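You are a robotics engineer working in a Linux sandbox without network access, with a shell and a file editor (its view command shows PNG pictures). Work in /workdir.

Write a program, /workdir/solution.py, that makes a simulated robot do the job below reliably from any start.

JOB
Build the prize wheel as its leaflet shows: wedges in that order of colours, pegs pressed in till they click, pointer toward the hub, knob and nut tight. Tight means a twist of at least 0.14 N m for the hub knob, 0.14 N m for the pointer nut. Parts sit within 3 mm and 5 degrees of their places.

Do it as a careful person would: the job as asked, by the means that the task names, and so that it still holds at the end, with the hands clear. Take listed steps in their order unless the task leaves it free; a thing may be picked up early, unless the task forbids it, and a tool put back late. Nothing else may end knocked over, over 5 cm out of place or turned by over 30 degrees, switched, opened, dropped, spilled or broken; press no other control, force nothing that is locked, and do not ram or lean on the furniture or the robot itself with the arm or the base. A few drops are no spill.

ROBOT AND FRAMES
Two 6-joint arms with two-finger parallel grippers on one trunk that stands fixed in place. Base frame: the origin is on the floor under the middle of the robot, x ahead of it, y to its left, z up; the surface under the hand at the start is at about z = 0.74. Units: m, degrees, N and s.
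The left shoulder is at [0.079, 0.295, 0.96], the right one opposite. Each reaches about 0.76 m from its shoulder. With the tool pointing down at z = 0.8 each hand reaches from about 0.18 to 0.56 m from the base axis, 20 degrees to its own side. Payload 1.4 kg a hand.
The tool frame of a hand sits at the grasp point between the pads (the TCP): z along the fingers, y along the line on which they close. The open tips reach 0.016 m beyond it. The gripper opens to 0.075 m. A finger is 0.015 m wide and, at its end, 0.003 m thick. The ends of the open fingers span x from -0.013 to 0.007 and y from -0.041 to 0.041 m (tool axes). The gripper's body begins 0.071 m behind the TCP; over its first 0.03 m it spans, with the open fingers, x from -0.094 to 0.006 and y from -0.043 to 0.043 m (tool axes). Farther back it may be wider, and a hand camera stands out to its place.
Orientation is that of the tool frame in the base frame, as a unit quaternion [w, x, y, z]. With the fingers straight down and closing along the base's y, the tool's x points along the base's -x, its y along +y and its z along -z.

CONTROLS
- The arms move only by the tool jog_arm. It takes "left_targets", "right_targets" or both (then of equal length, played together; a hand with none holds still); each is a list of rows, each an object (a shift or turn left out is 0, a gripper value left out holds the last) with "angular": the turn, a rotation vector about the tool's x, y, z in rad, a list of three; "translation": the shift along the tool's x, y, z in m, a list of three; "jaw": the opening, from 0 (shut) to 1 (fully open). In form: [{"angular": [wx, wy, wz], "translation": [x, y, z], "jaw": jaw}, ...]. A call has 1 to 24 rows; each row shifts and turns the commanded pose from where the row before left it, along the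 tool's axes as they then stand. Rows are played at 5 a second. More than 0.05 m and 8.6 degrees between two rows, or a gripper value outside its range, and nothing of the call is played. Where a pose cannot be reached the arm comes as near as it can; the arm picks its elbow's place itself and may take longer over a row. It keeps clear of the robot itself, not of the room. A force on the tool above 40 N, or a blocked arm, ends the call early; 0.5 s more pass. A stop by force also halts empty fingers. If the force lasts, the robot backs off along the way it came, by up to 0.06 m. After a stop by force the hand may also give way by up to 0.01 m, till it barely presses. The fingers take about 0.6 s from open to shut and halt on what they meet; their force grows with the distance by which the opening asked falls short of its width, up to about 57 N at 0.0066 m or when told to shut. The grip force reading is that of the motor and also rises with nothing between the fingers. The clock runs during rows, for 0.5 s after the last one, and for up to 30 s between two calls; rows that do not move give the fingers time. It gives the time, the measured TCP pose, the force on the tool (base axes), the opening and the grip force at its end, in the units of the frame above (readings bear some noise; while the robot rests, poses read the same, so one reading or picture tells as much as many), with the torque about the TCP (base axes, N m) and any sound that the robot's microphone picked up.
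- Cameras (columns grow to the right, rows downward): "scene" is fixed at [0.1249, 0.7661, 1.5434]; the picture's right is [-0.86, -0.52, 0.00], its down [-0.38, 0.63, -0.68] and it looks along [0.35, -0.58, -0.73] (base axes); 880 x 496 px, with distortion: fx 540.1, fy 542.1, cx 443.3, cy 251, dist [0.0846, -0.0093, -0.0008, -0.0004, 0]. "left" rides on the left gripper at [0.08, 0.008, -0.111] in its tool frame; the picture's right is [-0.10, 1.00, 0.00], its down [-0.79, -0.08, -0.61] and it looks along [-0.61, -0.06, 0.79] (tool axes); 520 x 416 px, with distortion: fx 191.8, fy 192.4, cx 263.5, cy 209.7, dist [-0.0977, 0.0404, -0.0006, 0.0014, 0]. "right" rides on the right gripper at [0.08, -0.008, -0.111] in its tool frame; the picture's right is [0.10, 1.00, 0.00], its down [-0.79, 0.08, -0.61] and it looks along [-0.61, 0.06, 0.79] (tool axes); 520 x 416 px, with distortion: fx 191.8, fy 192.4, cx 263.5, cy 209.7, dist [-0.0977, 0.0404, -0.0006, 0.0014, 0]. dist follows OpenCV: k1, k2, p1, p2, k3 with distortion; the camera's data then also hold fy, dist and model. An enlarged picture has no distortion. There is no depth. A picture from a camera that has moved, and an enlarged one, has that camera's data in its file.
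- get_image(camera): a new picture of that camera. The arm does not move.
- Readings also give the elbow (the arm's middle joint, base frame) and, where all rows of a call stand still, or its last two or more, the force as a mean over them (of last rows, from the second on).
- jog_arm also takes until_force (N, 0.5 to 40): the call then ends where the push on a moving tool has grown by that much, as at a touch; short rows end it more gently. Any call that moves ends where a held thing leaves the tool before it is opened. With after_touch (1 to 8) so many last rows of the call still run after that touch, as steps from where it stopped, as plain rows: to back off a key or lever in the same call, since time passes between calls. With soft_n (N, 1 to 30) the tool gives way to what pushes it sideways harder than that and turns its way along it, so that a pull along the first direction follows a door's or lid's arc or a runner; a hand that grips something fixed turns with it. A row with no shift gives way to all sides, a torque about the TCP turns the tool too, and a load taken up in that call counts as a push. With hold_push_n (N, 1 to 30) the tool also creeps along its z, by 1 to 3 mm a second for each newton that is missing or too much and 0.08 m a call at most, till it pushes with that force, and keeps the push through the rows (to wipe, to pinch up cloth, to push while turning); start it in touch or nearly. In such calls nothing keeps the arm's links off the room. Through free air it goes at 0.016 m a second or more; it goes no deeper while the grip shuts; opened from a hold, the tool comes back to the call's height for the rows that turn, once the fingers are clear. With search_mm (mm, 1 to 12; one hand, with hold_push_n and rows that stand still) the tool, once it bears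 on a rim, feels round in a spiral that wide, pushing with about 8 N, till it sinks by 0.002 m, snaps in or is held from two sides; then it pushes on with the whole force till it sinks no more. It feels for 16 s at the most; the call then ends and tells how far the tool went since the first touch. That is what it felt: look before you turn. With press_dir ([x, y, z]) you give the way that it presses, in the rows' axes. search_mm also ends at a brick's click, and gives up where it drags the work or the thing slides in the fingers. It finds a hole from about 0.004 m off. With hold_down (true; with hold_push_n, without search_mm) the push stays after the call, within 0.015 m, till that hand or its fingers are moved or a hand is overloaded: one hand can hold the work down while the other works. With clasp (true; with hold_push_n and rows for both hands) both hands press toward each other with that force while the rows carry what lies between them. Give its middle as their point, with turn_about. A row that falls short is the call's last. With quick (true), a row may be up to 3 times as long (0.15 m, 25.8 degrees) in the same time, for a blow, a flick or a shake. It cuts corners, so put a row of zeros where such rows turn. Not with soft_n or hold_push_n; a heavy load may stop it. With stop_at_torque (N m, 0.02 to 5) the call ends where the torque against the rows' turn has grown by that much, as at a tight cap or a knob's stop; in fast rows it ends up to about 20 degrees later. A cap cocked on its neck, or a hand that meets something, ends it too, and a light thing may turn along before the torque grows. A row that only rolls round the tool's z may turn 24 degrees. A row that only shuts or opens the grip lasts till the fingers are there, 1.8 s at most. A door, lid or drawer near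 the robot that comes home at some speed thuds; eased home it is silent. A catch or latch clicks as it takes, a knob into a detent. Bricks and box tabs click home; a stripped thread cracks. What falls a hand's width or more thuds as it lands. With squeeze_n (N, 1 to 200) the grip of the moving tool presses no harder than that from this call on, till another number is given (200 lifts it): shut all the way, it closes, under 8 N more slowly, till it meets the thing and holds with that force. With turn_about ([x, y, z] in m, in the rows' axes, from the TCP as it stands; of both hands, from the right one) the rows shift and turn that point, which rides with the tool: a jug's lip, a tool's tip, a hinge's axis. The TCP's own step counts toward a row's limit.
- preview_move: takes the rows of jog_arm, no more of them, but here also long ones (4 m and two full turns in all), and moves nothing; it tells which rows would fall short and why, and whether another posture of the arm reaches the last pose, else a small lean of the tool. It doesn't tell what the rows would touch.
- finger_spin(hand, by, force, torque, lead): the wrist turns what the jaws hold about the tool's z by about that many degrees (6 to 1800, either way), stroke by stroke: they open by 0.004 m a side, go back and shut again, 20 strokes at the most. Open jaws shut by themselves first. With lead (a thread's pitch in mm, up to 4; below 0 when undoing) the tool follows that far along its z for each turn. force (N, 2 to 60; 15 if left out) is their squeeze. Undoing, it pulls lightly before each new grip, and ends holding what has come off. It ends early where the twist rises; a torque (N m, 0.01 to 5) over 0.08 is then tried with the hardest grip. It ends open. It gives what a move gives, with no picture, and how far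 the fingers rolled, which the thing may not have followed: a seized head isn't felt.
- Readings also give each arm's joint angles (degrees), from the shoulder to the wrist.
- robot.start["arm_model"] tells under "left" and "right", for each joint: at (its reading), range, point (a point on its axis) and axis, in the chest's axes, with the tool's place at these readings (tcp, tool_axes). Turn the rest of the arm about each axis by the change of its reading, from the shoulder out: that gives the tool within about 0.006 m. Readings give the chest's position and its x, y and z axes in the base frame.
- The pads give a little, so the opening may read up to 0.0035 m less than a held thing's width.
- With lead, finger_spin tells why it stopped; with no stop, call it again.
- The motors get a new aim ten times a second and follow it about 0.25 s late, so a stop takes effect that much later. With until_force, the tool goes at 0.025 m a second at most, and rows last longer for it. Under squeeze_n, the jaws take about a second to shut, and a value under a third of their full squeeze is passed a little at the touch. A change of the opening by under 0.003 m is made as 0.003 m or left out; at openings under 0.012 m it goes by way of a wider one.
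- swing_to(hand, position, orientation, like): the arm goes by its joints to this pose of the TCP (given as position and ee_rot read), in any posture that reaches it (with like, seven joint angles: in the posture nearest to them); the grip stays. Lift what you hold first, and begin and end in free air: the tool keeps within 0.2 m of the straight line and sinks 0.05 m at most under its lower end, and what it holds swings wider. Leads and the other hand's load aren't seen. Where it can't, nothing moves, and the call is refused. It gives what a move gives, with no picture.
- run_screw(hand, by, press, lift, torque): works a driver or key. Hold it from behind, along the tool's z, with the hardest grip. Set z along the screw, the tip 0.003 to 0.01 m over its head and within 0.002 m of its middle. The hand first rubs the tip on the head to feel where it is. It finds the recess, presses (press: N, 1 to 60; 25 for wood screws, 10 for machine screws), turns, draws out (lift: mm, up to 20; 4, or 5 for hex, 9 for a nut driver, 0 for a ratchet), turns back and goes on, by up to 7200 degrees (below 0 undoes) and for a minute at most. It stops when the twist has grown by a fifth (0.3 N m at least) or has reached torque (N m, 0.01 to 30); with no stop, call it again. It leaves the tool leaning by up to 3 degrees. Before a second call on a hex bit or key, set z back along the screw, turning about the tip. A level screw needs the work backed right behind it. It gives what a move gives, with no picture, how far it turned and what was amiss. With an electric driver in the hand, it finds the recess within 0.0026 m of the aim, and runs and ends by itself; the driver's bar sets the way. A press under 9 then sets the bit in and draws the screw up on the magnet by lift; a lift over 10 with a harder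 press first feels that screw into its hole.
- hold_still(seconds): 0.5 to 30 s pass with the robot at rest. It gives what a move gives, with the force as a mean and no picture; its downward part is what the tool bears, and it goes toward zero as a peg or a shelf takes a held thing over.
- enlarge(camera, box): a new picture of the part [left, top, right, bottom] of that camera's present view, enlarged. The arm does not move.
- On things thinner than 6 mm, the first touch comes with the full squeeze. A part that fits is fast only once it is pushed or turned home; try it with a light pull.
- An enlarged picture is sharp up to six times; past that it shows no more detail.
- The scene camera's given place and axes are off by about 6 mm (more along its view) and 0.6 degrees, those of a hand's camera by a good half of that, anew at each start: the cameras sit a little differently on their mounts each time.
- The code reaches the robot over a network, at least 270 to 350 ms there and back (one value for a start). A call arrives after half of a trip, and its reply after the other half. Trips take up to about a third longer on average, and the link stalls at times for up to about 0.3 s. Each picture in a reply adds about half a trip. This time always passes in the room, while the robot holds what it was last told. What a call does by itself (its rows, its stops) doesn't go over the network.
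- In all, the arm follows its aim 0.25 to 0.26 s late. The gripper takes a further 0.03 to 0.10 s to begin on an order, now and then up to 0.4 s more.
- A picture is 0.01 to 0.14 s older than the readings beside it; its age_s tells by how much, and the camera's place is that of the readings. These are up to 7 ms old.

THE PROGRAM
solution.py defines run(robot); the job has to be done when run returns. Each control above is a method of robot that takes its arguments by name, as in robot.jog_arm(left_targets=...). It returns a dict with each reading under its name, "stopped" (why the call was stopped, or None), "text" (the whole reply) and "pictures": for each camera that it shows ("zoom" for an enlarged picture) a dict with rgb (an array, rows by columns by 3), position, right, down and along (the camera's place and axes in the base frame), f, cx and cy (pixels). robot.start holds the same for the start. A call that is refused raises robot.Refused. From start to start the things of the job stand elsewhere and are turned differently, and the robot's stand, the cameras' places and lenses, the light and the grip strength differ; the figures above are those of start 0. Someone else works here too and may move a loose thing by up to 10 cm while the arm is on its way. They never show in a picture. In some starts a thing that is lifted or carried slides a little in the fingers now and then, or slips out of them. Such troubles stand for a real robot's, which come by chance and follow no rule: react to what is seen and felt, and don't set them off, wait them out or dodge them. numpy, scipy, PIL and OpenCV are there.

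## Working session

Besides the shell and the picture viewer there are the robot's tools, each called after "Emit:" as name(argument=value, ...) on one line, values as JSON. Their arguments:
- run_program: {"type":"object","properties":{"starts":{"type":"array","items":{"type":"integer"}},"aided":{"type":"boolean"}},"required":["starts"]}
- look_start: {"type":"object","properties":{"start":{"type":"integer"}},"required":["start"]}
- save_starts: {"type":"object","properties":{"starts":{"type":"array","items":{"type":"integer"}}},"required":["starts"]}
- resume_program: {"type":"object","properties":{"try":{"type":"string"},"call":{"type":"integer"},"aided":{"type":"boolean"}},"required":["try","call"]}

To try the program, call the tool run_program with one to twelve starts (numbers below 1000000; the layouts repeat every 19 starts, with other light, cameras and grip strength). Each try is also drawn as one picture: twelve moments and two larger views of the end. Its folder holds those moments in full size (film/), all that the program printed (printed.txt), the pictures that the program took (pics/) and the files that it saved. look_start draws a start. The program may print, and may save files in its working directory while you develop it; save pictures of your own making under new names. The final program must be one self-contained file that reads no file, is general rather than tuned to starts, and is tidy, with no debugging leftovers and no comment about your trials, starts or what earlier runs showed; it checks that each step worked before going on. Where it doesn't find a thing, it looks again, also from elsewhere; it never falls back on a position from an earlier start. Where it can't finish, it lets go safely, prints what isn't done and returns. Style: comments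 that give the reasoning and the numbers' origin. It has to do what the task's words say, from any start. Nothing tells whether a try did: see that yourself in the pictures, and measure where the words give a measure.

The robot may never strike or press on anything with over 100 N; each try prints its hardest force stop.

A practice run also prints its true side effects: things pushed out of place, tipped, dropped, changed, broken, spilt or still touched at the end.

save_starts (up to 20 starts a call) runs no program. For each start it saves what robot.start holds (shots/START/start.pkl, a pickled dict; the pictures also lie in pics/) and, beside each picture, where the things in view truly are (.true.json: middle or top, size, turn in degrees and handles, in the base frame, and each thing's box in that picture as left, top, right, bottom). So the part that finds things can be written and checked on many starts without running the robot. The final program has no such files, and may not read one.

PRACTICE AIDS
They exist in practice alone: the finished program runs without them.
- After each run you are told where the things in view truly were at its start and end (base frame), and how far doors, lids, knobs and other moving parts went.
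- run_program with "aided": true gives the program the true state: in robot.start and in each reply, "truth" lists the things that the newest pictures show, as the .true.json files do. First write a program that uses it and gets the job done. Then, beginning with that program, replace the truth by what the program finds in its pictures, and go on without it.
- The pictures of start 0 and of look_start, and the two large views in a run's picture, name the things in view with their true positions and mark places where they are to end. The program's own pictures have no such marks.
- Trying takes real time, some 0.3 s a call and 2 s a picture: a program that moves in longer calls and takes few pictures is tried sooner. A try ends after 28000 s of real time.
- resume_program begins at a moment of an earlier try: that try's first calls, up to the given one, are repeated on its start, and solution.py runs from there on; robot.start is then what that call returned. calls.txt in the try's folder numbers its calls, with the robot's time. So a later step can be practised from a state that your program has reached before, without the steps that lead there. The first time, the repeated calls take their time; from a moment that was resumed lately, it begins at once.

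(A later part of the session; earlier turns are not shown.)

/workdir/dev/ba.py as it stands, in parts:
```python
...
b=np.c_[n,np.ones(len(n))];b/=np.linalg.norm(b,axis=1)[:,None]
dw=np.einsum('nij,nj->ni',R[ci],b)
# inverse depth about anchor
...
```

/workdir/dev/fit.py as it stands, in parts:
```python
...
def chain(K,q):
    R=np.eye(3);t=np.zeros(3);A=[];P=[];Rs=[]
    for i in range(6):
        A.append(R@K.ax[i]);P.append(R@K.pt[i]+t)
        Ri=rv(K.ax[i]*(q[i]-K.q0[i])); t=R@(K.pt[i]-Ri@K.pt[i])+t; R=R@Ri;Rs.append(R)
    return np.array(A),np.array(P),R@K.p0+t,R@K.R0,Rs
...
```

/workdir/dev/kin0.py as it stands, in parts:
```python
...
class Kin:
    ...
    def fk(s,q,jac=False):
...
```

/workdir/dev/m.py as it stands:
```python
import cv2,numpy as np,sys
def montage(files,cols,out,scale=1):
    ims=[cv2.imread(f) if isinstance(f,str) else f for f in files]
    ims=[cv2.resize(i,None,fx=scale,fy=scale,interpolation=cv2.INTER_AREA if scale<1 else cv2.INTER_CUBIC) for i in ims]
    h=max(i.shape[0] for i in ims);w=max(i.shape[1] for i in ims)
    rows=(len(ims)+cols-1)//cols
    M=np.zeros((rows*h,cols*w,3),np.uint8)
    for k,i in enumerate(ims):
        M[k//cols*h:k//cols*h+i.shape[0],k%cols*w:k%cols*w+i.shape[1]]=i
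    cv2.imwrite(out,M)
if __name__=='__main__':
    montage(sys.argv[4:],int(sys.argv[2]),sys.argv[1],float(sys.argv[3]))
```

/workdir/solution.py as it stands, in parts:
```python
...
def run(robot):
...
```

```bash
cd /workdir; cut -c1-200 runs/010_start1/printed.txt | sed 's/ q \[.*\] / /'
```

```text
go 0.8s t=4.9 p [ 0.4962 -0.0735  0.9025] err mm [-3.8 -3.5  2.5] deg [ 0.2  0.8 -0.5] F [-6.0, -3.6, -1.4] M [0.05, 0.04, -0.03] gap 0.075 0.1 None []
go 0.5s t=6.1 p [ 0.5391 -0.0485  0.8842] err mm [-0.9 -1.5  4.2] deg [ 0.8 -0.2 -0.3] F [-6.2, -4.9, -0.9] M [0.06, -0.05, 0.01] gap 0.075 0.1 None []
go 1.2s t=7.3 p [ 0.5449 -0.0465  0.8225] err mm [2.9 0.5 7.5] deg [ 0.7 -0.2 -0.5] F [-3.7, -2.0, 1.2] M [0.0, 0.08, -0.05] gap 0.075 0.0 None []
go 1.1s t=10.0 p [ 0.5446 -0.045   0.8217] err mm [2.6 2.  6.7] deg [ 0.8 -0.5 -0.1] F [-1.4, -0.7, 2.7] M [0.06, 0.07, 0.04] gap 0.0091 55.4 None []
go 0.9s t=11.9 p [ 0.5437 -0.0442  0.8227] err mm [13.7  2.8  7.7] deg [ 1.3 -2.7 -0.3] F [5.3, 1.8, 0.5] M [0.01, 0.09, 0.09] gap 0.0091 55.4 None []
go 1.4s t=13.3 p [ 0.5373 -0.0443  0.8232] err mm [19.3  2.7  8.2] deg [ 1.2 -3.7 -0.5] F [7.0, 2.4, -0.6] M [0.01, 0.07, 0.09] gap 0.0091 55.6 None []
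go 0.9s t=14.7 p [ 0.5255 -0.045   0.8229] err mm [19.5  2.   7.9] deg [ 1.  -3.9 -0.6] F [7.4, 3.3, -1.1] M [-0.01, 0.02, 0.08] gap 0.009 55.4 None []
go 0.9s t=16.1 p [ 0.5125 -0.044   0.8229] err mm [18.5  3.   7.9] deg [ 1.1 -3.6 -0.6] F [6.7, 2.2, -0.4] M [-0.02, 0.05, 0.02] gap 0.0089 54.7 None []
go 1.0s t=17.6 p [ 0.4992 -0.0428  0.823 ] err mm [17.2  4.2  8. ] deg [ 1.2 -3.5 -0.4] F [6.7, 3.6, -0.6] M [-0.02, 0.02, 0.07] gap 0.0087 55.2 None []
go 1.2s t=19.4 p [ 0.4981 -0.0454  0.8221] err mm [4.1 1.6 7.1] deg [ 0.5 -1.8 -0.3] F [-3.5, -1.4, -0.5] M [0.01, -0.11, -0.01] gap 0.0086 55.0 None []
go 1.0s t=20.8 p [ 0.4957 -0.0465  0.8225] err mm [ 1.7  0.5 -2.5] deg [ 0.1 -1.  -0.3] F [-1.1, -0.7, -2.8] M [0.02, -0.16, -0.04] gap 0.0086 54.6 None []
go 1.2s t=22.3 p [ 0.4906 -0.0487  0.8225] err mm [ -3.4  -1.7 -12.5] deg [-0.8  0.8 -0.1] F [-1.8, -0.5, -4.5] M [-0.02, -0.14, 0.04] gap 0.0085 55.2 None [
go 1.2s t=23.7 p [ 0.4855 -0.0513  0.823 ] err mm [ -8.5  -4.3 -22. ] deg [-1.4  2.2 -0.1] F [-0.8, 0.5, -6.6] M [-0.01, -0.15, 0.03] gap 0.0085 55.4 None []
go 1.6s t=25.2 p [ 0.4793 -0.0552  0.8248] err mm [-14.7  -8.2 -30.2] deg [-2.5  3.9 -0. ] F [-1.3, -0.4, -0.5] M [0.1, -0.08, 0.0] gap 0.0054 55.5 None []
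go 0.7s t=26.6 p [ 0.4794 -0.0548  0.8341] err mm [-14.6  -7.8 -30.9] deg [-2.6  4.   0. ] F [0.3, 0.3, -6.4] M [0.13, -0.1, 0.01] gap 0.0054 55.0 None []
[-0.22, -0.07, -6.15]
go 1.2s t=30.7 p [ 0.4661 -0.0251  0.8408] err mm [-12.9  -8.1 -24.2] deg [-1.8  3.8  0.4] F [-3.9, -3.3, -4.6] M [0.15, -0.05, 0.06] gap 0.0054 54.8 None []
go 0.7s t=32.1 p [ 0.4689 -0.0231  0.8415] err mm [-10.1  -6.1 -13.5] deg [-1.4  3.1  0.3] F [-0.3, 0.1, -3.0] M [0.09, -0.02, 0.04] gap 0.0054 54.8 None []
go 0.7s t=33.5 p [ 0.4697 -0.0227  0.836 ] err mm [-9.3 -5.7 -9. ] deg [-1.2  2.6  0.4] F [1.1, 0.7, -2.1] M [0.07, 0.02, 0.0] gap 0.0054 54.3 None []
go 0.7s t=34.9 p [ 0.4693 -0.0224  0.8265] err mm [-9.7 -5.4 -8.5] deg [-1.2  2.6  0.4] F [1.6, 1.0, -1.6] M [0.1, 0.02, 0.03] gap 0.0054 55.6 None []
go 1.2s t=36.3 p [ 0.471  -0.0211  0.8227] err mm [-8.  -4.1 -2.3] deg [-0.7  2.1  0.4] F [-1.4, 0.5, 0.7] M [-0.08, -0.01, -0.01] gap 0.0054 54.6 None []
go 1.0s t=37.8 p [ 0.471 -0.021  0.822] err mm [-8. -4.  7.] deg [-0.7  2.   0.4] F [-1.6, -0.2, 6.1] M [-0.06, 0.19, 0.02] gap 0.0054 55.0 None []
go 0.8s t=39.8 p [ 0.48   -0.0165  0.8227] err mm [1.  0.5 7.7] deg [ 0.5 -0.3  0.1] F [-0.4, -0.1, 1.5] M [-0.04, 0.08, 0.05] gap 0.075 0.0 None []
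go 0.6s t=41.2 p [ 0.4762 -0.0193  0.8946] err mm [ -2.8  -2.3 -10.4] deg [-0.2  0.8  0.2] F [-0.8, 0.1, -3.1] M [0.03, -0.05, 0.02] gap 0.075 0.1 None []
go 1.7s t=44.2 p [ 0.4472 -0.4491  0.852 ] err mm [-2.8  0.9  2. ] deg [ 0.  -0.6 -0.4] F [-5.3, 3.0, -1.1] M [0.02, -0.09, -0.03] gap 0.0 39.1 None []
go 0.5s t=45.5 p [ 0.3981 -0.428   0.8455] err mm [-1.9 -3.  -4.5] deg [ 0.4  0.5 -0.1] F [5.7, -2.9, 0.3] M [0.05, 0.04, 0.02] gap 0.0 38.7 None []
go 0.6s t=46.9 p [ 0.404  -0.4279  0.7643] err mm [ 4.  -2.9  4.3] deg [-0.  -0.7  0.1] F [-0.4, -1.0, 1.6] M [0.03, 0.03, 0.04] gap 0.0 39.4 None []
go 1.4s t=48.9 p [0.4181 0.3801 0.8517] err mm [-1.9  0.1  1.7] deg [ 0.1  0.  -0.2] F [-2.2, -0.6, 0.7] M [0.03, 0.1, -0.07] gap 0.0 39.7 None []
go 0.6s t=50.3 p [0.4208 0.3815 0.7709] err mm [0.8 1.5 5.9] deg [ 0.3 -0.8 -0.2] F [0.4, 0.5, 2.2] M [0.01, 0.11, -0.01] gap 0.0 39.1 None []
go 0.5s t=51.5 p [0.4198 0.3813 0.7649] err mm [-0.2  1.3  4.9] deg [ 0.3 -0.4 -0.2] F [-1.2, -0.8, 1.2] M [-0.04, 0.04, -0.04] gap 0.0 39.6 None []
go 0.5s t=52.7 p [0.4209 0.3815 0.7607] err mm [0.9 1.5 5.7] deg [ 0.3 -0.6 -0.2] F [-3.8, -0.9, 1.2] M [0.0, 0.05, -0.04] gap 0.0 39.5 None []
go 1.1s t=53.9 p [0.4216 0.3817 0.7557] err mm [1.6 1.7 5.7] deg [ 0.3 -0.7 -0.2] F [1.1, 0.7, 0.8] M [-0.01, 0.06, -0.03] gap 0.0 39.5 None []
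go 0.5s t=55.2 p [0.4215 0.3818 0.7547] err mm [1.5 1.8 9.7] deg [ 0.3 -0.7 -0.2] F [-1.3, 0.2, 4.2] M [0.0, -0.06, -0.02] gap 0.0 39.3 None []
go 0.5s t=56.4 p [0.4216 0.3816 0.7544] err mm [ 1.6  1.6 14.4] deg [ 0.3 -0.7 -0.2] F [-2.3, -0.6, 6.5] M [-0.02, -0.04, 0.0] gap 0.0 39.0 None []
go 0.5s t=57.6 p [0.4216 0.3813 0.7543] err mm [ 1.6  1.3 19.3] deg [ 0.3 -0.7 -0.2] F [-2.6, -1.0, 9.7] M [0.02, -0.07, -0.02] gap 0.0 38.7 None []
go 0.5s t=58.8 p [0.4216 0.3814 0.7538] err mm [ 1.6  1.4 23.8] deg [ 0.3 -0.7 -0.2] F [-3.9, 0.5, 12.4] M [-0.02, -0.09, -0.03] gap 0.0 39.2 None []
go 1.0s t=60.0 p [0.4218 0.3815 0.7536] err mm [ 1.8  1.5 28.6] deg [ 0.3 -0.4 -0.2] F [-3.3, 0.3, 12.8] M [-0.02, -0.09, 0.0] gap 0.0 39.0 None []
go 0.5s t=61.2 p [0.4155 0.3799 0.7933] err mm [-4.5 -0.1 -6.7] deg [-0.1  1.  -0.2] F [-0.4, -0.2, -2.1] M [-0.03, 0.01, -0.06] gap 0.0 39.2 None []
go 0.8s t=63.3 p [0.4572 0.3824 0.7965] err mm [-2.8  2.4 -3.5] deg [0.2 0.9 0.2] F [4.8, 0.6, -2.2] M [0.08, 0.09, -0.02] gap 0.0 38.9 None []
go 0.4s t=64.3 p [0.4628 0.3832 0.771 ] err mm [2.8 3.2 6. ] deg [ 0.5 -0.6  0.1] F [0.3, 0.6, 1.9] M [0.01, 0.11, -0.01] gap 0.0 39.5 None []
go 1.0s t=65.5 p [0.4627 0.3832 0.7648] err mm [2.7 3.2 5.8] deg [ 0.5 -0.6  0.1] F [-0.5, 0.0, 2.4] M [-0.03, 0.07, -0.02] gap 0.0 39.3 None []
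go 0.5s t=66.7 p [0.4623 0.3831 0.76  ] err mm [2.3 3.1 7. ] deg [ 0.5 -0.5  0.1] F [-1.1, -0.3, 3.9] M [-0.04, 0.1, -0.03] gap 0.0 39.5 None []
go 0.5s t=67.9 p [0.4623 0.383  0.7597] err mm [ 2.3  3.  12.7] deg [ 0.5 -0.6  0.3] F [-4.0, 0.4, 11.5] M [-0.05, 0.1, -0.05] gap 0.0 39.6 None []
go 0.6s t=69.1 p [0.4622 0.3832 0.759 ] err mm [ 2.2  3.2 18. ] deg [ 0.5 -0.6  0.3] F [-7.4, -0.5, 16.0] M [-0.06, 0.26, -0.02] gap 0.0 39.7 None []
go 0.6s t=70.3 p [0.4624 0.3834 0.7583] err mm [ 2.4  3.4 23.3] deg [ 0.5 -0.6  0.3] F [-10.2, -1.6, 21.1] M [-0.1, 0.33, -0.06] gap 0.0 39.0 None []
go 1.1s t=71.6 p [0.4624 0.3833 0.7578] err mm [ 2.4  3.3 28.8] deg [ 0.5 -0.6  0.3] F [-13.3, -1.2, 27.6] M [-0.07, 0.36, -0.08] gap 0.0 39.5 None []
go 0.5s t=72.8 p [0.4623 0.383  0.757 ] err mm [ 2.3  3.  34. ] deg [ 0.5 -0.6  0.3] F [-18.3, -2.2, 33.1] M [-0.09, 0.32, -0.04] gap 0.0 39.4 None []
go 0.6s t=74.1 p [0.4604 0.3837 0.7602] err mm [ 0.4  3.7 43.2] deg [ 0.6 -0.1  0.3] F [-1.5, -0.6, 3.8] M [0.02, 0.1, 0.04] gap 0.0 0.1 stopped in row 2
go 0.4s t=75.3 p [0.4606 0.3838 0.7597] err mm [ 0.6  3.8 48.7] deg [ 0.6 -0.3  0.3] F [-4.4, -0.6, 10.1] M [-0.04, 0.19, 0.0] gap 0.0 0.1 None []
go 0.5s t=76.7 p [0.4582 0.383  0.8416] err mm [-1.8  3.  30.6] deg [0.3 0.5 0.2] F [-0.1, -0.3, -1.6] M [0.04, -0.08, 0.0] gap 0.0 0.1 None []
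go 0.8s t=78.1 p [ 0.3966 -0.4246  0.8567] err mm [-3.4  0.4 -3.3] deg [0.6 0.6 0.1] F [-1.3, -0.1, -2.1] M [0.0, -0.06, 0.0] gap 0.0 38.7 None []
```

```bash
cd /workdir
cat > dev/t.py <<'E'
import pickle,numpy as np
np.set_printoptions(suppress=True,precision=5)
o=[];mo={'left':[],'right':[]}
for s in range(19):
    d=pickle.load(open(f'shots/{s}/start.pkl','rb'))
    for side in('left','right'):
        m=d['arm_model'][side];P=np.array(m['point']);A=np.array(m['axis']);R=np.array(m['tool_axes']).T
        C=P[5]+A[5]*np.dot(P[6]-P[5],A[5]);f=P[4]-P[3]
        o.append([np.hypot(*(P[1]-P[0])[:2]),P[1][2],np.linalg.norm(P[3]-P[1]),np.linalg.norm(f),m['at'][1]+m['at'][3]-np.degrees(np.arctan2(np.hypot(*f[:2]),f[2])),np.linalg.norm(C-P[4]),*(R.T@(m['tcp']-C))])
        p=d['pictures'][side];mo[side].append(np.r_[R.T@(p['position']-np.array(m['tcp'])-[0,0,.96]),R.T@p['right'],R.T@p['along']])
print(np.mean(o,0),np.std(o,0))
for s in mo:print(np.mean(mo[s],0),np.std(mo[s],0))
E
python3 dev/t.py
cat > dev/t.py <<'E'
import sys;sys.path.insert(0,'dev')
from kin0 import *
import pickle
np.set_printoptions(suppress=True,precision=2)
X=[];Y=[]
for run in('runs/006_start1','runs/006_start2'):
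  st=pickle.load(open('shots/%s/start.pkl'%run[-1],'rb'))
  for s in('left','right'):
    K=Kin(st,s);X=[];Y=[]
    for l in pickle.load(open(run+'/fr.pkl','rb')):
        if l[0]!=s: continue
        J=K.fk(np.radians(l[8]+l[3]),True)[2];X.append(np.radians(l[3]-l[2]));Y.append(J.T@np.r_[l[5],l[6]])
    X=np.array(X);Y=np.array(Y)
    print(run,s,[ (round(np.polyfit(X[:,j],Y[:,j],1)[0],1),round(np.corrcoef(X[:,j],Y[:,j])[0,1],2)) for j in range(6)])
E
python3 dev/t.py | sed 's/np.float64//g'
```

```text
[ 0.01999  0.       0.264    0.25225 13.76253  0.07401  0.044    0.00001
  0.1663 ] [0.00003 0.      0.00003 0.00004 0.00982 0.00004 0.00004 0.00004 0.00003]
[ 0.08046  0.00792 -0.11071 -0.09728  0.99525  0.00043 -0.609   -0.05986
  0.79091] [0.0002  0.00019 0.00015 0.00078 0.00009 0.00091 0.00066 0.00091 0.00051]
[ 0.08049 -0.00769 -0.11088  0.09776  0.99521  0.00043 -0.609    0.05948
  0.79095] [0.00053 0.0005  0.00007 0.00077 0.00009 0.00083 0.00068 0.00085 0.00052]
runs/006_start1 left [((23.9), (0.5)), ((11.2), (0.32)), ((54.2), (0.45)), ((31.0), (0.31)), ((-1.6), (-0.12)), ((5.9), (0.71))]
runs/006_start1 right [((33.9), (0.56)), ((32.2), (0.62)), ((89.8), (0.66)), ((3.2), (0.04)), ((-6.6), (-0.42)), ((6.0), (0.75))]
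runs/006_start2 left [((35.7), (0.7)), ((24.2), (0.48)), ((42.6), (0.37)), ((27.9), (0.38)), ((-7.4), (-0.44)), ((6.7), (0.78))]
runs/006_start2 right [((43.4), (0.64)), ((35.9), (0.65)), ((77.6), (0.6)), ((11.0), (0.12)), ((-7.6), (-0.44)), ((8.9), (0.76))]
```

```bash
cd /workdir; mkdir -p dev/src; cat > dev/src/00_head.py <<'E'
"""Builds the prize wheel of the leaflet with two soft arms and their hand cameras."""
import itertools

import cv2
import numpy as np
import scipy.sparse
from scipy.spatial import ConvexHull
from scipy.spatial.transform import Rotation

MM = 1e-3
DEG = np.pi / 180
UP = np.array([0.0, 0.0, 1.0])
SIDES = ("left", "right")


class Trouble(Exception):
    """A step went wrong in a way that a fresh look and another attempt may mend."""


# ---------------------------------------------------------------------------------------------
# Frames. A pose is a 4 x 4 matrix; most helpers also take stacks of them.
# ---------------------------------------------------------------------------------------------

def turn(axis, angle):
    """Pose that turns by angle about x, y or z (axis 0, 1 or 2)."""
    angle = np.asarray(angle, float)
    pose = np.tile(np.eye(4), angle.shape + (1, 1))
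    i, j = (axis + 1) % 3, (axis + 2) % 3
    pose[..., i, i] = pose[..., j, j] = np.cos(angle)
    pose[..., j, i] = np.sin(angle)
    pose[..., i, j] = -np.sin(angle)
    return pose


def shift(x=0.0, y=0.0, z=0.0):
    offset = np.stack(np.broadcast_arrays(x, y, z), -1)
    pose = np.tile(np.eye(4), offset.shape[:-1] + (1, 1))
    pose[..., :3, 3] = offset
    return pose


def upright(point, yaw=0.0):
    point = np.asarray(point, float)
    return shift(point[..., 0], point[..., 1], point[..., 2]) @ turn(2, yaw)


def rigid(rotation_vector, offset):
    pose = shift(*offset)
    pose[:3, :3] = Rotation.from_rotvec(rotation_vector).as_matrix()
    return pose


def nudged(pose, step):
    """The pose turned about its own origin by step[:3] and shifted by step[3:], in base axes."""
    result = rigid(step[:3], pose[:3, 3] + step[3:])
    result[:3, :3] = result[:3, :3] @ pose[:3, :3]
    return result


def difference(pose, other):
    """The step that nudges other into pose."""
    spin = Rotation.from_matrix(pose[:3, :3] @ other[:3, :3].T).as_rotvec()
    return np.r_[spin, pose[:3, 3] - other[:3, 3]]


def inverse(pose):
    return np.linalg.inv(pose)


def carry(pose, points):
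    return points @ np.swapaxes(pose[..., :3, :3], -1, -2) + pose[..., None, :3, 3]


def place_of(pose):
    return pose[..., :3, 3]


def yaw_of(pose):
    return np.arctan2(pose[..., 1, 0], pose[..., 0, 0])


def lean_of(pose):
    return np.arccos(np.clip(pose[..., 2, 2], -1, 1))


def wrap(angle, period=2 * np.pi):
    return (angle + period / 2) % period - period / 2


def length(vectors):
    return np.linalg.norm(vectors, axis=-1)


def unit(vectors):
    return vectors / np.maximum(length(vectors), 1e-12)[..., None]


def apart(a, b):
    """Distance of two points as seen from above."""
    return length(np.asarray(a)[..., :2] - np.asarray(b)[..., :2])


def cross_matrix(vectors):
    return np.cross(np.eye(3), vectors[..., None, :])


def hand_pose(point, heading, tilt):
    """Tool at point, fingers down, then tilted so that they point forward along heading."""
    return upright(point, heading) @ turn(1, np.pi - np.asarray(tilt))
E
cat > dev/src/10_chain.py <<'E'
# ---------------------------------------------------------------------------------------------
# The arm's geometry
# ---------------------------------------------------------------------------------------------

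class Chain:
    """Closed-form kinematics of one arm, with its lengths taken from robot.start["arm_model"].

    Joints: heading, shoulder, elbow, wrist pitch, wrist swing, roll. They are signed alike for both
    arms (the readings are mirrored), and the swing is zero when the hand is straight.
    """

    def __init__(self, start, side):
        model = start["arm_model"][side]
        point, axis = np.array(model["point"]), np.array(model["axis"])
        chest = np.array(start["chest position"])
        self.mirror = axis[0, 2]
        self.base = chest + [point[0, 0], point[0, 1], point[1, 2]]
        self.shoulder = apart(point[1], point[0])
        self.upper = length(point[3] - point[1])
        forearm = point[4] - point[3]
        self.fore = length(forearm)
        self.crook = (model["at"][1] + model["at"][3]) * DEG - np.arccos(forearm[2] / self.fore)
        wrist = point[5] + axis[5] * np.dot(point[6] - point[5], axis[5])
        self.wrist = length(wrist - point[4])
        self.tool = np.array(model["tool_axes"]) @ (model["tcp"] - wrist)
        self.limits = np.sort([self.signed(ends) for ends in np.transpose(model["range"])], axis=0)
        tool = shift(*(chest + model["tcp"]))
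        tool[:3, :3] = Rotation.from_matrix(np.transpose(model["tool_axes"])).as_matrix()
        self.mount = inverse(tool) @ camera_pose(start["pictures"][side])

    def signed(self, readings):
        a = np.asarray(readings) * DEG
        return np.array([self.mirror * a[0], a[1], a[3], a[4],
                         self.mirror * (a[5] - np.pi / 2), self.mirror * a[6]])

    def links(self, q):
        """The frame of each joint, and last that of the tool."""
        q = np.moveaxis(np.asarray(q), -1, 0)
        steps = (shift(*self.base) @ turn(2, q[0]), shift(self.shoulder) @ turn(1, q[1]),
                 shift(z=self.upper) @ turn(1, q[2] - self.crook),
                 shift(z=self.fore) @ turn(1, q[3] + self.crook),
                 shift(z=self.wrist) @ turn(0, q[4]), turn(2, q[5]), shift(*self.tool))
        return list(itertools.accumulate(steps, np.matmul))

    def pose(self, q):
        return self.links(q)[-1]

    def jacobian(self, q, point):
        """Rows: turn and shift of a point that rides on the hand; columns: joints."""
        frames = self.links(q)
        axes = np.array([frame[:3, k] for frame, k in zip(frames, (2, 1, 1, 1, 0, 2))])
        arms = point - np.array([place_of(frame) for frame in frames[:6]])
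        return np.hstack([axes, np.cross(axes, arms)]).T

    def joints(self, pose):
        """Elbow-up joints for a pose; beyond its reach the elbow angle comes out under its limit."""
        centre = place_of(pose) - pose[..., :3, :3] @ self.tool - self.base
        heading = np.arctan2(centre[..., 1], centre[..., 0])
        local = turn(2, -heading) @ pose
        pitch = np.arctan2(local[..., 0, 2], local[..., 2, 2]) % (2 * np.pi)
        out = length(centre[..., :2]) - self.shoulder - self.wrist * np.sin(pitch)
        high = centre[..., 2] - self.wrist * np.cos(pitch)
        cosine = (out ** 2 + high ** 2 - self.upper ** 2 - self.fore ** 2) / (2 * self.upper * self.fore)
        bend = np.arccos(np.clip(cosine, -1, 1))
        shoulder = np.arctan2(out, high) - np.arctan2(self.fore * np.sin(bend),
                                                      self.upper + self.fore * np.cos(bend))
        elbow = bend + self.crook
        return np.stack([heading, shoulder, elbow, pitch - shoulder - elbow,
                         -np.arcsin(np.clip(local[..., 1, 2], -1, 1)),
                         np.arctan2(local[..., 1, 0], local[..., 1, 1])], -1)

    def slack(self, q):
        """Angle left to the nearest joint limit. An elbow within 12 degrees of straight counts as
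        at its limit: there a millimetre of reach takes a whole degree."""
        room = np.minimum(q - self.limits[0], self.limits[1] - q).min(-1)
        return np.minimum(room, q[..., 2] - self.crook - 12 * DEG)


def camera_pose(picture):
    pose = shift(*picture["position"])
    axes = np.transpose([picture["right"], picture["down"], picture["along"]])
    pose[:3, :3] = Rotation.from_matrix(axes).as_matrix()
    return pose
E
cat > dev/t.py <<'E'
exec(open('dev/src/00_head.py').read());exec(open('dev/src/10_chain.py').read())
import pickle
np.set_printoptions(suppress=True,precision=3,linewidth=200)
start,log=pickle.load(open('runs/005_start1/cal.pkl','rb'))
for s in SIDES:
    C=Chain(start,s);E=[];E2=[];E3=[]
    for l in log:
        if l['side']!=s: continue
        q=C.signed(l['r'][s+'_joint angles']);T=camera_pose(l['pic'])@inverse(C.mount)
        E.append((C.joints(T)-q)/DEG);E2.append(np.abs(C.pose(C.joints(T))-T).max());E3.append((place_of(T)-l['r'][s+'_position'])*1e3)
    print(np.mean(E,0),np.std(E,0),max(E2),np.mean(E3,0),np.std(E3,0),C.limits/DEG)
C=Chain(start,'left')
for cmd,q,F in((hand_pose([0.46,0.38,0.723],10*DEG,35*DEG),[-11.7,32.1,0,126.3,-14.1,89.5,-1.5],[-18.3,-2.2,33.1]),(hand_pose([0.46,0.38,0.741],10*DEG,35*DEG),[-11.8,31.7,0,126.2,-13.7,89.4,-1.5],[-7.4,-.5,16])):
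    q=C.signed(q);e=q-C.joints(cmd);tau=C.jacobian(q,place_of(C.pose(q)))[3:].T@F;print(e/DEG,tau,tau/e)
import re
for line in open('runs/010_start1/printed.txt'):
    m=re.match(r'go.*t=([\d.]+) p \[(.*?)\] err mm \[(.*?)\] deg \[(.*?)\] F (\[.*?\]) M (\[.*?\]).* q (\[.*?\])',line)
    t=float(m[1])
    if not(13<t<18 or 22<t<27 or 55<t<60.5): continue
    C=Chain(start,'right' if t<50 else 'left');q=C.signed(eval(m[7]));T=C.pose(q);f=lambda s:np.array(s.split(),float)
    cmd=nudged(T,-np.r_[f(m[4])*DEG,f(m[3])*MM]);e=q-C.joints(cmd);tau=C.jacobian(q,place_of(T)).T@np.r_[eval(m[6]),eval(m[5])];print(t,e/DEG,tau,(tau/e).round())
E
python3 dev/t.py
```

```text
[-0.005 -0.003  0.027 -0.008  0.015 -0.026] [0.032 0.05  0.078 0.059 0.056 0.033] 7.771561172376096e-16 [-0.076 -0.017  0.178] [0.196 0.203 0.18 ] [[-173.  -88.    2.  -88.  -88. -118.]
 [ 148.  118.  175.   88.   88.  118.]]
[ 0.02  -0.052  0.067 -0.01   0.002  0.004] [0.053 0.137 0.196 0.09  0.054 0.053] 7.771561172376096e-16 [-0.192  0.042  0.274] [0.43  0.352 0.15 ] [[-148.  -88.    2.  -88.  -88. -118.]
 [ 173.  118.  175.   88.   88.  118.]]
[ 0.167 -6.561 -0.107  5.959 -0.379  0.244] [ 0.632 -9.209 -0.457  0.598 -0.245  0.059] [217.468  80.416 244.402   5.754  36.927  13.822]
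[ 0.267 -3.312 -0.309  2.811 -0.279  0.244] [ 0.416 -4.79  -0.92  -0.057 -0.159  0.041] [ 89.449  82.867 170.74   -1.154  32.531   9.579]
13.3 [-0.537  0.634 -1.368 -3.106  0.583 -0.483] [-0.555 -0.633 -2.144 -1.44   0.09  -0.078] [ 59. -57.  90.  27.   9.   9.]
14.7 [-0.54   0.569 -1.113 -3.37   0.896 -0.597] [-0.272 -0.52  -2.316 -1.581  0.032 -0.065] [ 29. -52. 119.  27.   2.   6.]
16.1 [-0.477  0.569 -1.229 -3.024  0.791 -0.436] [-0.702 -0.693 -2.172 -1.383  0.191 -0.049] [ 84. -70. 101.  26.  14.   6.]
17.6 [-0.358  0.445 -1.062 -3.026  0.676 -0.45 ] [-0.075 -0.724 -2.418 -1.539 -0.015 -0.04 ] [ 12. -93. 131.  29.  -1.   5.]
22.3 [ 0.151  1.198  0.685 -0.782  0.367  0.053] [ 0.277  2.291  1.945  0.732 -0.051 -0.061] [105. 110. 163. -54.  -8. -66.]
23.7 [ 0.127  1.898  1.269 -0.55   0.18   0.153] [ 0.442  3.057  2.088  0.573 -0.12  -0.026] [200.  92.  94. -60. -38. -10.]
25.2 [0.12  2.444 1.627 0.562 0.175 0.031] [ 0.151  0.291  0.49   0.224 -0.091  0.038] [ 72.   7.  17.  23. -30.  71.]
26.6 [0.171 2.529 1.59  0.651 0.233 0.055] [ 0.062  2.774  1.689  0.278 -0.112  0.04 ] [ 21.  63.  61.  24. -28.  42.]Traceback (most recent call last):
  File "/workdir/dev/t.py", line 18, in <module>
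    t=float(m[1])
            ~^^^
TypeError: 'NoneType' object is not subscriptable
```

```bash
cd /workdir
cat > dev/src/20_arm.py <<'E'
# ---------------------------------------------------------------------------------------------
# One arm: where it truly is, and how to get it somewhere in spite of its friction
# ---------------------------------------------------------------------------------------------

# Joint properties, heading to roll, measured on this robot by slow ramps and by pressing on the table.
STIFFNESS = np.array([80.0, 80, 80, 10, 10, 10])                      # N m per rad
DRAG = np.array([0.28, 0.55, 0.42, 0.33, 0.42, 0.38]) * DEG           # lag behind a steady command
BACKLASH = np.array([0.135, 0.025, 0.01, 0.02, 0.04, 0.035]) * DEG    # half the play the motor misses
# Unknown at each start: six joint zeros, the camera's turn and shift on its mount, two wrist sags.
FLAW_SPREAD = np.r_[[1.5 * DEG] * 6, [0.5 * DEG] * 3, [3 * MM] * 3, [0.2 * DEG] * 2]
SAG = np.array([0.9, 1.0]) * DEG          # droop of wrist pitch and swing with the hand held level
FULL_GAP = 0.075


class Arm:
    """Keeps the commanded pose, the motor angles and the calibration of one arm."""

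    def __init__(self, robot, side):
        self.robot, self.side = robot, side
        self.chain = Chain(robot.start, side)
        self.lens = robot.start["pictures"][side]
        self.flaws = np.zeros(len(FLAW_SPREAD))
        self.play = np.zeros(6)      # where the links stand within their backlash
        self.trim = np.zeros(6)      # learnt offset from motor angle to command (gravity, load)
        self.motors = None
        self.held = None
        self.take_reading(robot.start)
        self.command = self.read_pose

    def take_reading(self, reply):
        value = {key[len(self.side) + 1:]: v for key, v in reply.items() if key.startswith(self.side)}
        self.reply, self.gap = reply, value["finger_gap"]
        self.force, self.moment = np.array(value["contact_force"]), np.array(value["moment"])
        self.read_pose = shift(*value["position"])
        self.read_pose[:3, :3] = Rotation.from_quat(np.roll(value["ee_rot"], -1)).as_matrix()
        # Angles, position and orientation are each rounded; weighted together they are finer.
        q = self.chain.signed(value["joint angles"])
        pose = self.chain.pose(q)
        weight = 1 / np.r_[[0.05 * DEG] * 3, [0.1 * MM] * 3, [0.04 * DEG] * 6]
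        system = np.vstack([self.chain.jacobian(q, place_of(pose)), np.eye(6)])
        misfit = np.r_[difference(self.read_pose, pose), np.zeros(6)]
        q = q + np.linalg.lstsq(system * weight[:, None], misfit * weight, rcond=None)[0]
        if self.motors is not None:
            self.play = np.clip(self.play - (q - self.motors), -BACKLASH, BACKLASH)
        self.motors = q

    def bend(self, q, flaws=None):
        """True joint angles less the motors' readings, backlash apart."""
        flaws = self.flaws if flaws is None else flaws
        pitch = q[1] + q[2] + q[3]
        lever = np.array([np.sin(pitch), np.cos(pitch) * np.sin(q[4])])
        return flaws[:6] + np.r_[0, 0, 0, (SAG + flaws[12:]) * lever, 0]

    @property
    def joints(self):
        return self.motors + self.play + self.bend(self.motors)

    @property
    def pose(self):
        return self.chain.pose(self.joints)

    def mount(self, flaws=None):
        flaws = self.flaws if flaws is None else flaws
        return self.chain.mount @ rigid(flaws[6:9], flaws[9:12])

    def aim(self, q, way=0.0):
        """The command that leaves the true joints at q when they arrive moving this way (-1 to 1)."""
        return q - self.bend(q) + self.trim + way * (DRAG + BACKLASH)

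    def send(self, commands, jaw=None, **options):
        """Plays commanded joint angles, a row each (more where the step is too long for one)."""
        rows, last = [], self.command
        for pose in self.chain.pose(np.array(commands)):
            step = difference(pose, last)
            count = int(max(length(step[3:]) / 0.048, length(step[:3]) / (8.3 * DEG))) + 1
            for _ in range(count):
                axes = last[:3, :3].T
                rows.append({"angular": (axes @ step[:3] / count).tolist(),
                             "translation": (axes @ step[3:] / count).tolist()})
                last = nudged(last, step / count)
        if jaw is not None:
            rows[0]["jaw"] = float(np.clip(jaw / FULL_GAP, 0, 1))
        for first in range(0, len(rows), 24):
            self.take_reading(self.robot.jog_arm(**{self.side + "_targets": rows[first:first + 24]},
                                                 **options))
            if self.reply["stopped"]:
                self.command = self.read_pose
                return False
        self.command = last
        return True

    def grip(self, gap, squeeze=200):
        self.send([self.chain.joints(self.command)], jaw=gap, squeeze_n=squeeze)

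    def picture(self, around=None):
        """The whole view, or an enlargement of the part of it that holds these points."""
        if around is None:
            raw = self.robot.get_image(camera=self.side)["pictures"][self.side]
        else:
            pixels = Picture(self.lens, self.pose @ self.mount()).project(around)
            size = np.array(self.lens["rgb"].shape[1::-1])
            low, high = np.clip([pixels.min(0), pixels.max(0)], 0, size)
            # Past six times an enlargement shows no more detail.
            half = size / 2 * np.clip(((high - low) / size).max(), 1 / 6, 1)
            middle = np.clip((low + high) / 2, half, size - half)
            box = [int(v) for v in np.r_[middle - half, middle + half]]
            raw = self.robot.enlarge(camera=self.side, box=box)["pictures"]["zoom"]
        picture = Picture(raw, None)
        picture.arm, picture.play, picture.gap = self, self.play, self.gap
        picture.motors = self.chain.joints(camera_pose(raw) @ inverse(self.chain.mount))
        picture.locate()
        return picture


class Picture:
    """A picture with its lens and the calibrated place of its camera."""

    def __init__(self, raw, pose):
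        self.rgb, self.pose = np.asarray(raw["rgb"]), pose
        self.focal = np.array([raw["f"], raw.get("fy", raw["f"])])
        self.centre = np.array([raw["cx"], raw["cy"]]) - 0.5    # OpenCV counts from pixel middles
        self.distortion = np.array(raw.get("dist", np.zeros(5)), float)
        self.size = np.array(self.rgb.shape[1::-1])

    def locate(self, extra=0.0):
        self.joints = self.motors + self.play + self.arm.bend(self.motors) + extra
        self.tool = self.arm.chain.pose(self.joints)
        self.pose = self.tool @ self.arm.mount()

    def project(self, points):
        local = (points - place_of(self.pose)) @ self.pose[:3, :3]
        flat = local[..., :2] / np.maximum(local[..., 2:], 1e-3)
        if self.distortion.any():
            k1, k2, p1, p2, _ = self.distortion
            flat = np.clip(flat, -3, 3)
            x, y = flat[..., 0], flat[..., 1]
            r2 = x * x + y * y
            radial = 1 + k1 * r2 + k2 * r2 * r2
            flat = np.stack([x * radial + 2 * p1 * x * y + p2 * (r2 + 2 * x * x),
                             y * radial + p1 * (r2 + 2 * y * y) + 2 * p2 * x * y], -1)
        return flat * self.focal + self.centre

    def undistort(self, pixels):
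        flat = ((np.asarray(pixels, float) - self.centre) / self.focal).reshape(-1, 1, 2)
        until = (cv2.TERM_CRITERIA_COUNT, 30, 0)
        return cv2.undistortPointsIter(flat, np.eye(3), self.distortion, None, None, until)[:, 0]

    def rays(self, pixels):
        flat = self.undistort(pixels)
        return unit(np.c_[flat, np.ones(len(flat))]) @ self.pose[:3, :3].T

    def on_level(self, pixels, height):
        rays, eye = self.rays(pixels), place_of(self.pose)
        return eye + rays * (height - eye[2]) / np.minimum(rays[:, 2:], -1e-3)

    def shows(self, pixels, border=2):
        return ((pixels >= border) & (pixels <= self.size - 1 - border)).all(-1)
E
cat > dev/src/30_calib.py <<'E'
# ---------------------------------------------------------------------------------------------
# Self-calibration: the joint zeros are off by a degree or so, and the room itself is the target
# ---------------------------------------------------------------------------------------------

def feature_tracks(pictures):
    """Spots seen in three or more pictures, as arrays of picture, spot and undistorted place."""
    sift = cv2.SIFT_create(1800, contrastThreshold=0.015)
    pixels, flats, looks = [], [], []
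    for picture in pictures:
        spots, look = sift.detectAndCompute(cv2.cvtColor(picture.rgb, cv2.COLOR_RGB2GRAY), None)
        pixels.append(np.array([spot.pt for spot in spots]) - 0.25)    # SIFT's upsampling offset
        flats.append(picture.undistort(pixels[-1]))
        looks.append(np.sqrt(look / look.sum(1, keepdims=True)))
    first = np.cumsum([0] + [len(flat) for flat in flats])
    links = []
    for i, j in itertools.combinations(range(len(pictures)), 2):
        likeness = looks[i] @ looks[j].T
        best, rows = likeness.argmax(1), np.arange(len(likeness))
        mutual, nearest = likeness.argmax(0)[best] == rows, 1 - likeness[rows, best]
        likeness[rows, best] = 0
        # Lowe's ratio test; a spot that stays put in the picture lies on the hand itself.
        good = mutual & (nearest < 0.6 * (1 - likeness.max(1))) & (length(pixels[i] - pixels[j][best]) > 4)
        a, b = rows[good], best[good]
        if len(a) >= 20:
            _, fits = cv2.findEssentialMat(flats[i][a], flats[j][b], np.eye(3), cv2.RANSAC, 0.999,
                                           1 / pictures[i].focal[0])
            if fits is not None and fits.sum() >= 20:
                links.append(np.c_[first[i] + a, first[j] + b][fits[:, 0] > 0])
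    graph = scipy.sparse.coo_matrix((np.ones(sum(map(len, links))), np.vstack(links).T), (first[-1],) * 2)
    spot = scipy.sparse.csgraph.connected_components(graph, directed=False)[1]
    view = np.repeat(np.arange(len(pictures)), np.diff(first))
    views = np.bincount(np.unique(np.c_[spot, view], axis=0)[:, 0])
    keep = ((views >= 3) & (views == np.bincount(spot)))[spot]
    return view[keep], np.unique(spot[keep], return_inverse=True)[1], np.vstack(flats)[keep]


def calibrate(arms, pictures):
    """Bundle adjustment with the arms' flaws as unknowns. Returns the median misfit in pixels.

    Each spot is a direction and an inverse distance from the first camera that saw it, which also
    suits spots across the room. Each picture has a little joint error of its own besides.
    """
    view, spot, seen = feature_tracks(pictures)
    count, flaw_count, focal = len(pictures), len(FLAW_SPREAD), pictures[0].focal[0]
    spread = np.r_[np.tile(FLAW_SPREAD, 2), np.tile(0.02 * DEG + 0.4 * BACKLASH, count)]
    unknowns = np.zeros(len(spread))

    def place_cameras(values):
        for arm, flaws in zip(arms, values[:2 * flaw_count].reshape(2, -1)):
            arm.flaws = flaws
        for picture, extra in zip(pictures, values[2 * flaw_count:].reshape(-1, 6)):
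            picture.locate(extra)
        return np.array([picture.pose for picture in pictures])

    # The flaws are small, so how they move the cameras is worked out once.
    poses, effect = place_cameras(unknowns), np.zeros((count, 6, len(spread)))
    for k, picture in enumerate(pictures):
        effect[k, :, 2 * flaw_count + 6 * k:][:, :6] = picture.arm.chain.jacobian(picture.joints,
                                                                                 place_of(poses[k]))
    for k in range(2 * flaw_count):
        moved = place_cameras(1e-4 * np.eye(len(spread))[k])
        effect[:, :, k] = [difference(a, b) / 1e-4 for a, b in zip(moved, poses)]
    effect = effect.reshape(6 * count, -1)

    rays = np.einsum("nij,nj->ni", poses[view, :3, :3], unit(np.c_[seen, np.ones(len(seen))]))
    first = np.unique(spot, return_index=True)[1]
    anchor, direction = place_of(poses)[view[first]], rays[first]
    trials = np.linspace(0.1, 7, 60)
    baseline = anchor[spot] - place_of(poses)[view]
    nearness = trials[np.argmin([np.bincount(spot, np.minimum(length(
        unit(direction[spot] + trial * baseline) - rays), 0.3)) for trial in trials], axis=0)]

    def blocks(values, columns, total):
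        return scipy.sparse.bsr_matrix((values, columns, np.arange(len(values) + 1)),
                                       shape=(values.shape[1] * len(values), values.shape[2] * total))

    for round_ in range(30):
        poses = place_cameras(unknowns)
        to_camera = np.swapaxes(poses[view, :3, :3], 1, 2)
        baseline = anchor[spot] - place_of(poses)[view]
        sight = direction[spot] + nearness[spot, None] * baseline
        local = np.einsum("nij,nj->ni", to_camera, sight)
        depth = np.maximum(local[:, 2:], 0.05)
        misfit = (local[:, :2] / depth - seen) * focal
        scale = max(0.5, 10 * 0.8 ** round_)      # outliers are shed step by step
        weight = 1 / (0.6 * scale * np.sqrt(1 + (length(misfit) / scale) ** 2))
        slope = np.concatenate([np.tile(np.eye(2), (len(seen), 1, 1)), -(local[:, :2] / depth)[..., None]], 2)
        slope = slope * (focal * weight[:, None] / depth)[..., None] @ to_camera
        across = unit(np.cross(direction, [0.3, 0.5, 0.8]))
        tangents = np.stack([across, np.cross(direction, across)], 2)
        by_camera = blocks(np.concatenate([slope @ cross_matrix(sight), -slope * nearness[spot, None, None]], 2),
                           view, count).tocsr()
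        by_spot = slope @ np.concatenate([tangents[spot], baseline[..., None]], 2)
        normal = np.tile(np.eye(3), (len(first), 1, 1))
        np.add.at(normal, spot, np.swapaxes(by_spot, 1, 2) @ by_spot)
        loose = blocks(np.linalg.inv(normal), np.arange(len(first)), len(first)).tocsr()
        by_spot = blocks(by_spot, spot, len(first)).tocsr()
        residual, both = (misfit * weight[:, None]).ravel(), by_camera.T @ by_spot
        reduced = (by_camera.T @ by_camera - both @ loose @ both.T).toarray()
        pull = by_camera.T @ residual - both @ (loose @ (by_spot.T @ residual))
        step = -np.linalg.solve(effect.T @ reduced @ effect + np.diag(spread ** -2.0),
                                effect.T @ pull + unknowns / spread ** 2)
        spot_step = -(loose @ (by_spot.T @ residual + both.T @ (effect @ step))).reshape(-1, 3)
        unknowns = unknowns + step
        direction = unit(direction + np.einsum("nij,nj->ni", tangents, spot_step[:, :2]))
        nearness = np.clip(nearness + np.clip(spot_step[:, 2], -1, 1), 0, 10)
    place_cameras(unknowns)
    return np.median(length(misfit))
E
sed -i 's/^import scipy.sparse$/import scipy.sparse\nimport scipy.sparse.csgraph/' dev/src/00_head.py
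cat > dev/build.py <<'E'
import sys,glob
src=[open(f).read().rstrip('\n') for f in sorted(glob.glob('/workdir/dev/src/*.py'))]
src+=[open(f).read().rstrip('\n') for f in sys.argv[1:]]
open('/workdir/solution.py','w').write('\n\n\n'.join(src)+'\n')
E
cat > dev/lib.py <<'E'
import glob,pickle,sys,json,time
for _f in sorted(glob.glob('/workdir/dev/src/*.py')): exec(compile(open(_f).read(),_f,'exec'))
sys.path.insert(0,'/workdir/dev')
from m import montage
np.set_printoptions(suppress=True,precision=3,linewidth=200)
class Fake:
    def __init__(s,start): s.start=start
def mkpic(arm,raw,play,gap=0.075):
    p=Picture(raw,None);p.arm,p.play,p.gap=arm,play,gap
    p.motors=arm.chain.joints(camera_pose(raw)@inverse(arm.chain.mount));p.locate();return p
E
cat > dev/t.py <<'E'
exec(open('dev/lib.py').read())
for run in('runs/005_start1','runs/005_start5'):
    start,log=pickle.load(open(run+'/cal.pkl','rb'))
    for sel in(slice(0,12),slice(12,24),slice(24,36),slice(0,45)):
        arms=[Arm(Fake(start),s) for s in SIDES];P=[]
        for a in arms:
            Q=[]
            for l in log:
                if l['side']!=a.side: continue
                a.take_reading(l['r'])
                if l['tag']=='big': Q.append(mkpic(a,l['pic'],a.play))
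            P+=Q[sel]
        t=time.time();m=calibrate(arms,P);print(run,sel,round(m,3),round(time.time()-t,1))
        for a in arms:
            q=a.chain.joints(hand_pose([0.45,0.0,0.8],-a.chain.base[1],0.2));T=a.chain.pose(q+a.bend(q))
            print('   ',np.round(a.flaws/np.r_[[DEG]*9,[MM]*3,DEG,DEG],2),'tcp',np.round((place_of(T)-[.45,0,.8])/MM,1),'cam',np.round(place_of(T@a.mount())/MM,1))
E
python3 dev/t.py
```

```text
Still running in the background as job /tmp/bash_jobs.1000/6b7ce2e62c87 (pid 1663).
```

```bash
cat /tmp/bash_jobs.1000/6b7ce2e62c87/stdout /tmp/bash_jobs.1000/6b7ce2e62c87/stderr; top -bn1 | head -12
```

```text
top - 23:49:25 up 43 min,  0 users,  load average: 1.92, 1.61, 0.94
Tasks: 82 total, 2 running, 80 sleep, 0 d-sleep, 0 stopped, 0 zombie
%Cpu(s): 76.2 us,  2.4 sy,  0.0 ni, 21.4 id,  0.0 wa,  0.0 hi,  0.0 si,  0.0 st 
MiB Mem :   3984.7 total,   3482.3 free,    567.0 used,    118.7 buff/cache     
MiB Swap:      0.0 total,      0.0 free,      0.0 used.   3417.7 avail Mem 

  PID USER      PR  NI    VIRT    RES    SHR S  %CPU  %MEM     TIME+ COMMAND
 1672 agent     20   0  789984 355912  56676 R 153.9   8.7  17:22.96 python3.13
  440 root      20   0   21660  15932   5556 S   5.0   0.4   0:06.50 python3.13
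    1 root      10 -10   65196  13032   9996 S   0.0   0.3   0:07.72 process_a+
    2 root      20   0       0      0      0 S   0.0   0.0   0:00.00 kthreadd
    3 root      20   0       0      0      0 S   0.0   0.0   0:00.00 pool_work+
```

```bash
cd /workdir; kill -- -$(cat /tmp/bash_jobs.1000/6b7ce2e62c87/pid); sed -i 's/,slice(0,45))/)/' dev/t.py; sed 's/for sel in(.*/for sel in(slice(0,12),):/; s/,.runs\/005_start5.)/,)/' dev/t.py > dev/t2.py; timeout 200 python3 -u -m cProfile -s tottime dev/t2.py | head -20
```

```text
runs/005_start1 slice(0, 12, None) 0.215 20.6
    [-0.22  1.    0.15  1.45 -0.46 -2.51  0.25  0.05 -0.36  0.57  1.91 -2.08 -0.39 -0.23] tcp [-9.1  3.8 -8.8] cam [348.9  35.6 890.5]
    [-0.72  0.48  0.76  1.   -1.87 -0.66 -0.14 -0.03  0.04 -2.12  1.34 -1.13 -0.37 -0.27] tcp [-7.6 -7.  -6.9] cam [354.6 -47.5 892.1]
         1462590 function calls (1447279 primitive calls) in 21.169 seconds

   Ordered by: internal time

   ncalls  tottime  percall  cumtime  percall filename:lineno(function)
      269   17.254    0.064   17.254    0.064 {findEssentialMat}
       24    1.037    0.043    1.037    0.043 {method 'detectAndCompute' of 'cv2.Feature2D' objects}
      552    0.810    0.001    0.810    0.001 {method 'argmax' of 'numpy.ndarray' objects}
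        1    0.677    0.677   19.970   19.970 30_calib.py:5(feature_tracks)
     5258    0.141    0.000    0.141    0.000 {method 'reduce' of 'numpy.ufunc' objects}
      120    0.084    0.001    0.084    0.001 {built-in method scipy.sparse._sparsetools.csr_matmat}
        1    0.059    0.059   20.618   20.618 30_calib.py:37(calibrate)
      120    0.058    0.000    0.058    0.000 {built-in method scipy.sparse._sparsetools.csr_matmat_maxnnz}
    77/74    0.055    0.001    0.057    0.001 {built-in method _imp.create_dynamic}
        1    0.045    0.045    0.045    0.045 {built-in method _pickle.load}
    11400    0.040    0.000    0.087    0.000 00_head.py:25(turn)
    13096    0.037    0.000    0.182    0.000 00_head.py:36(shift)
```

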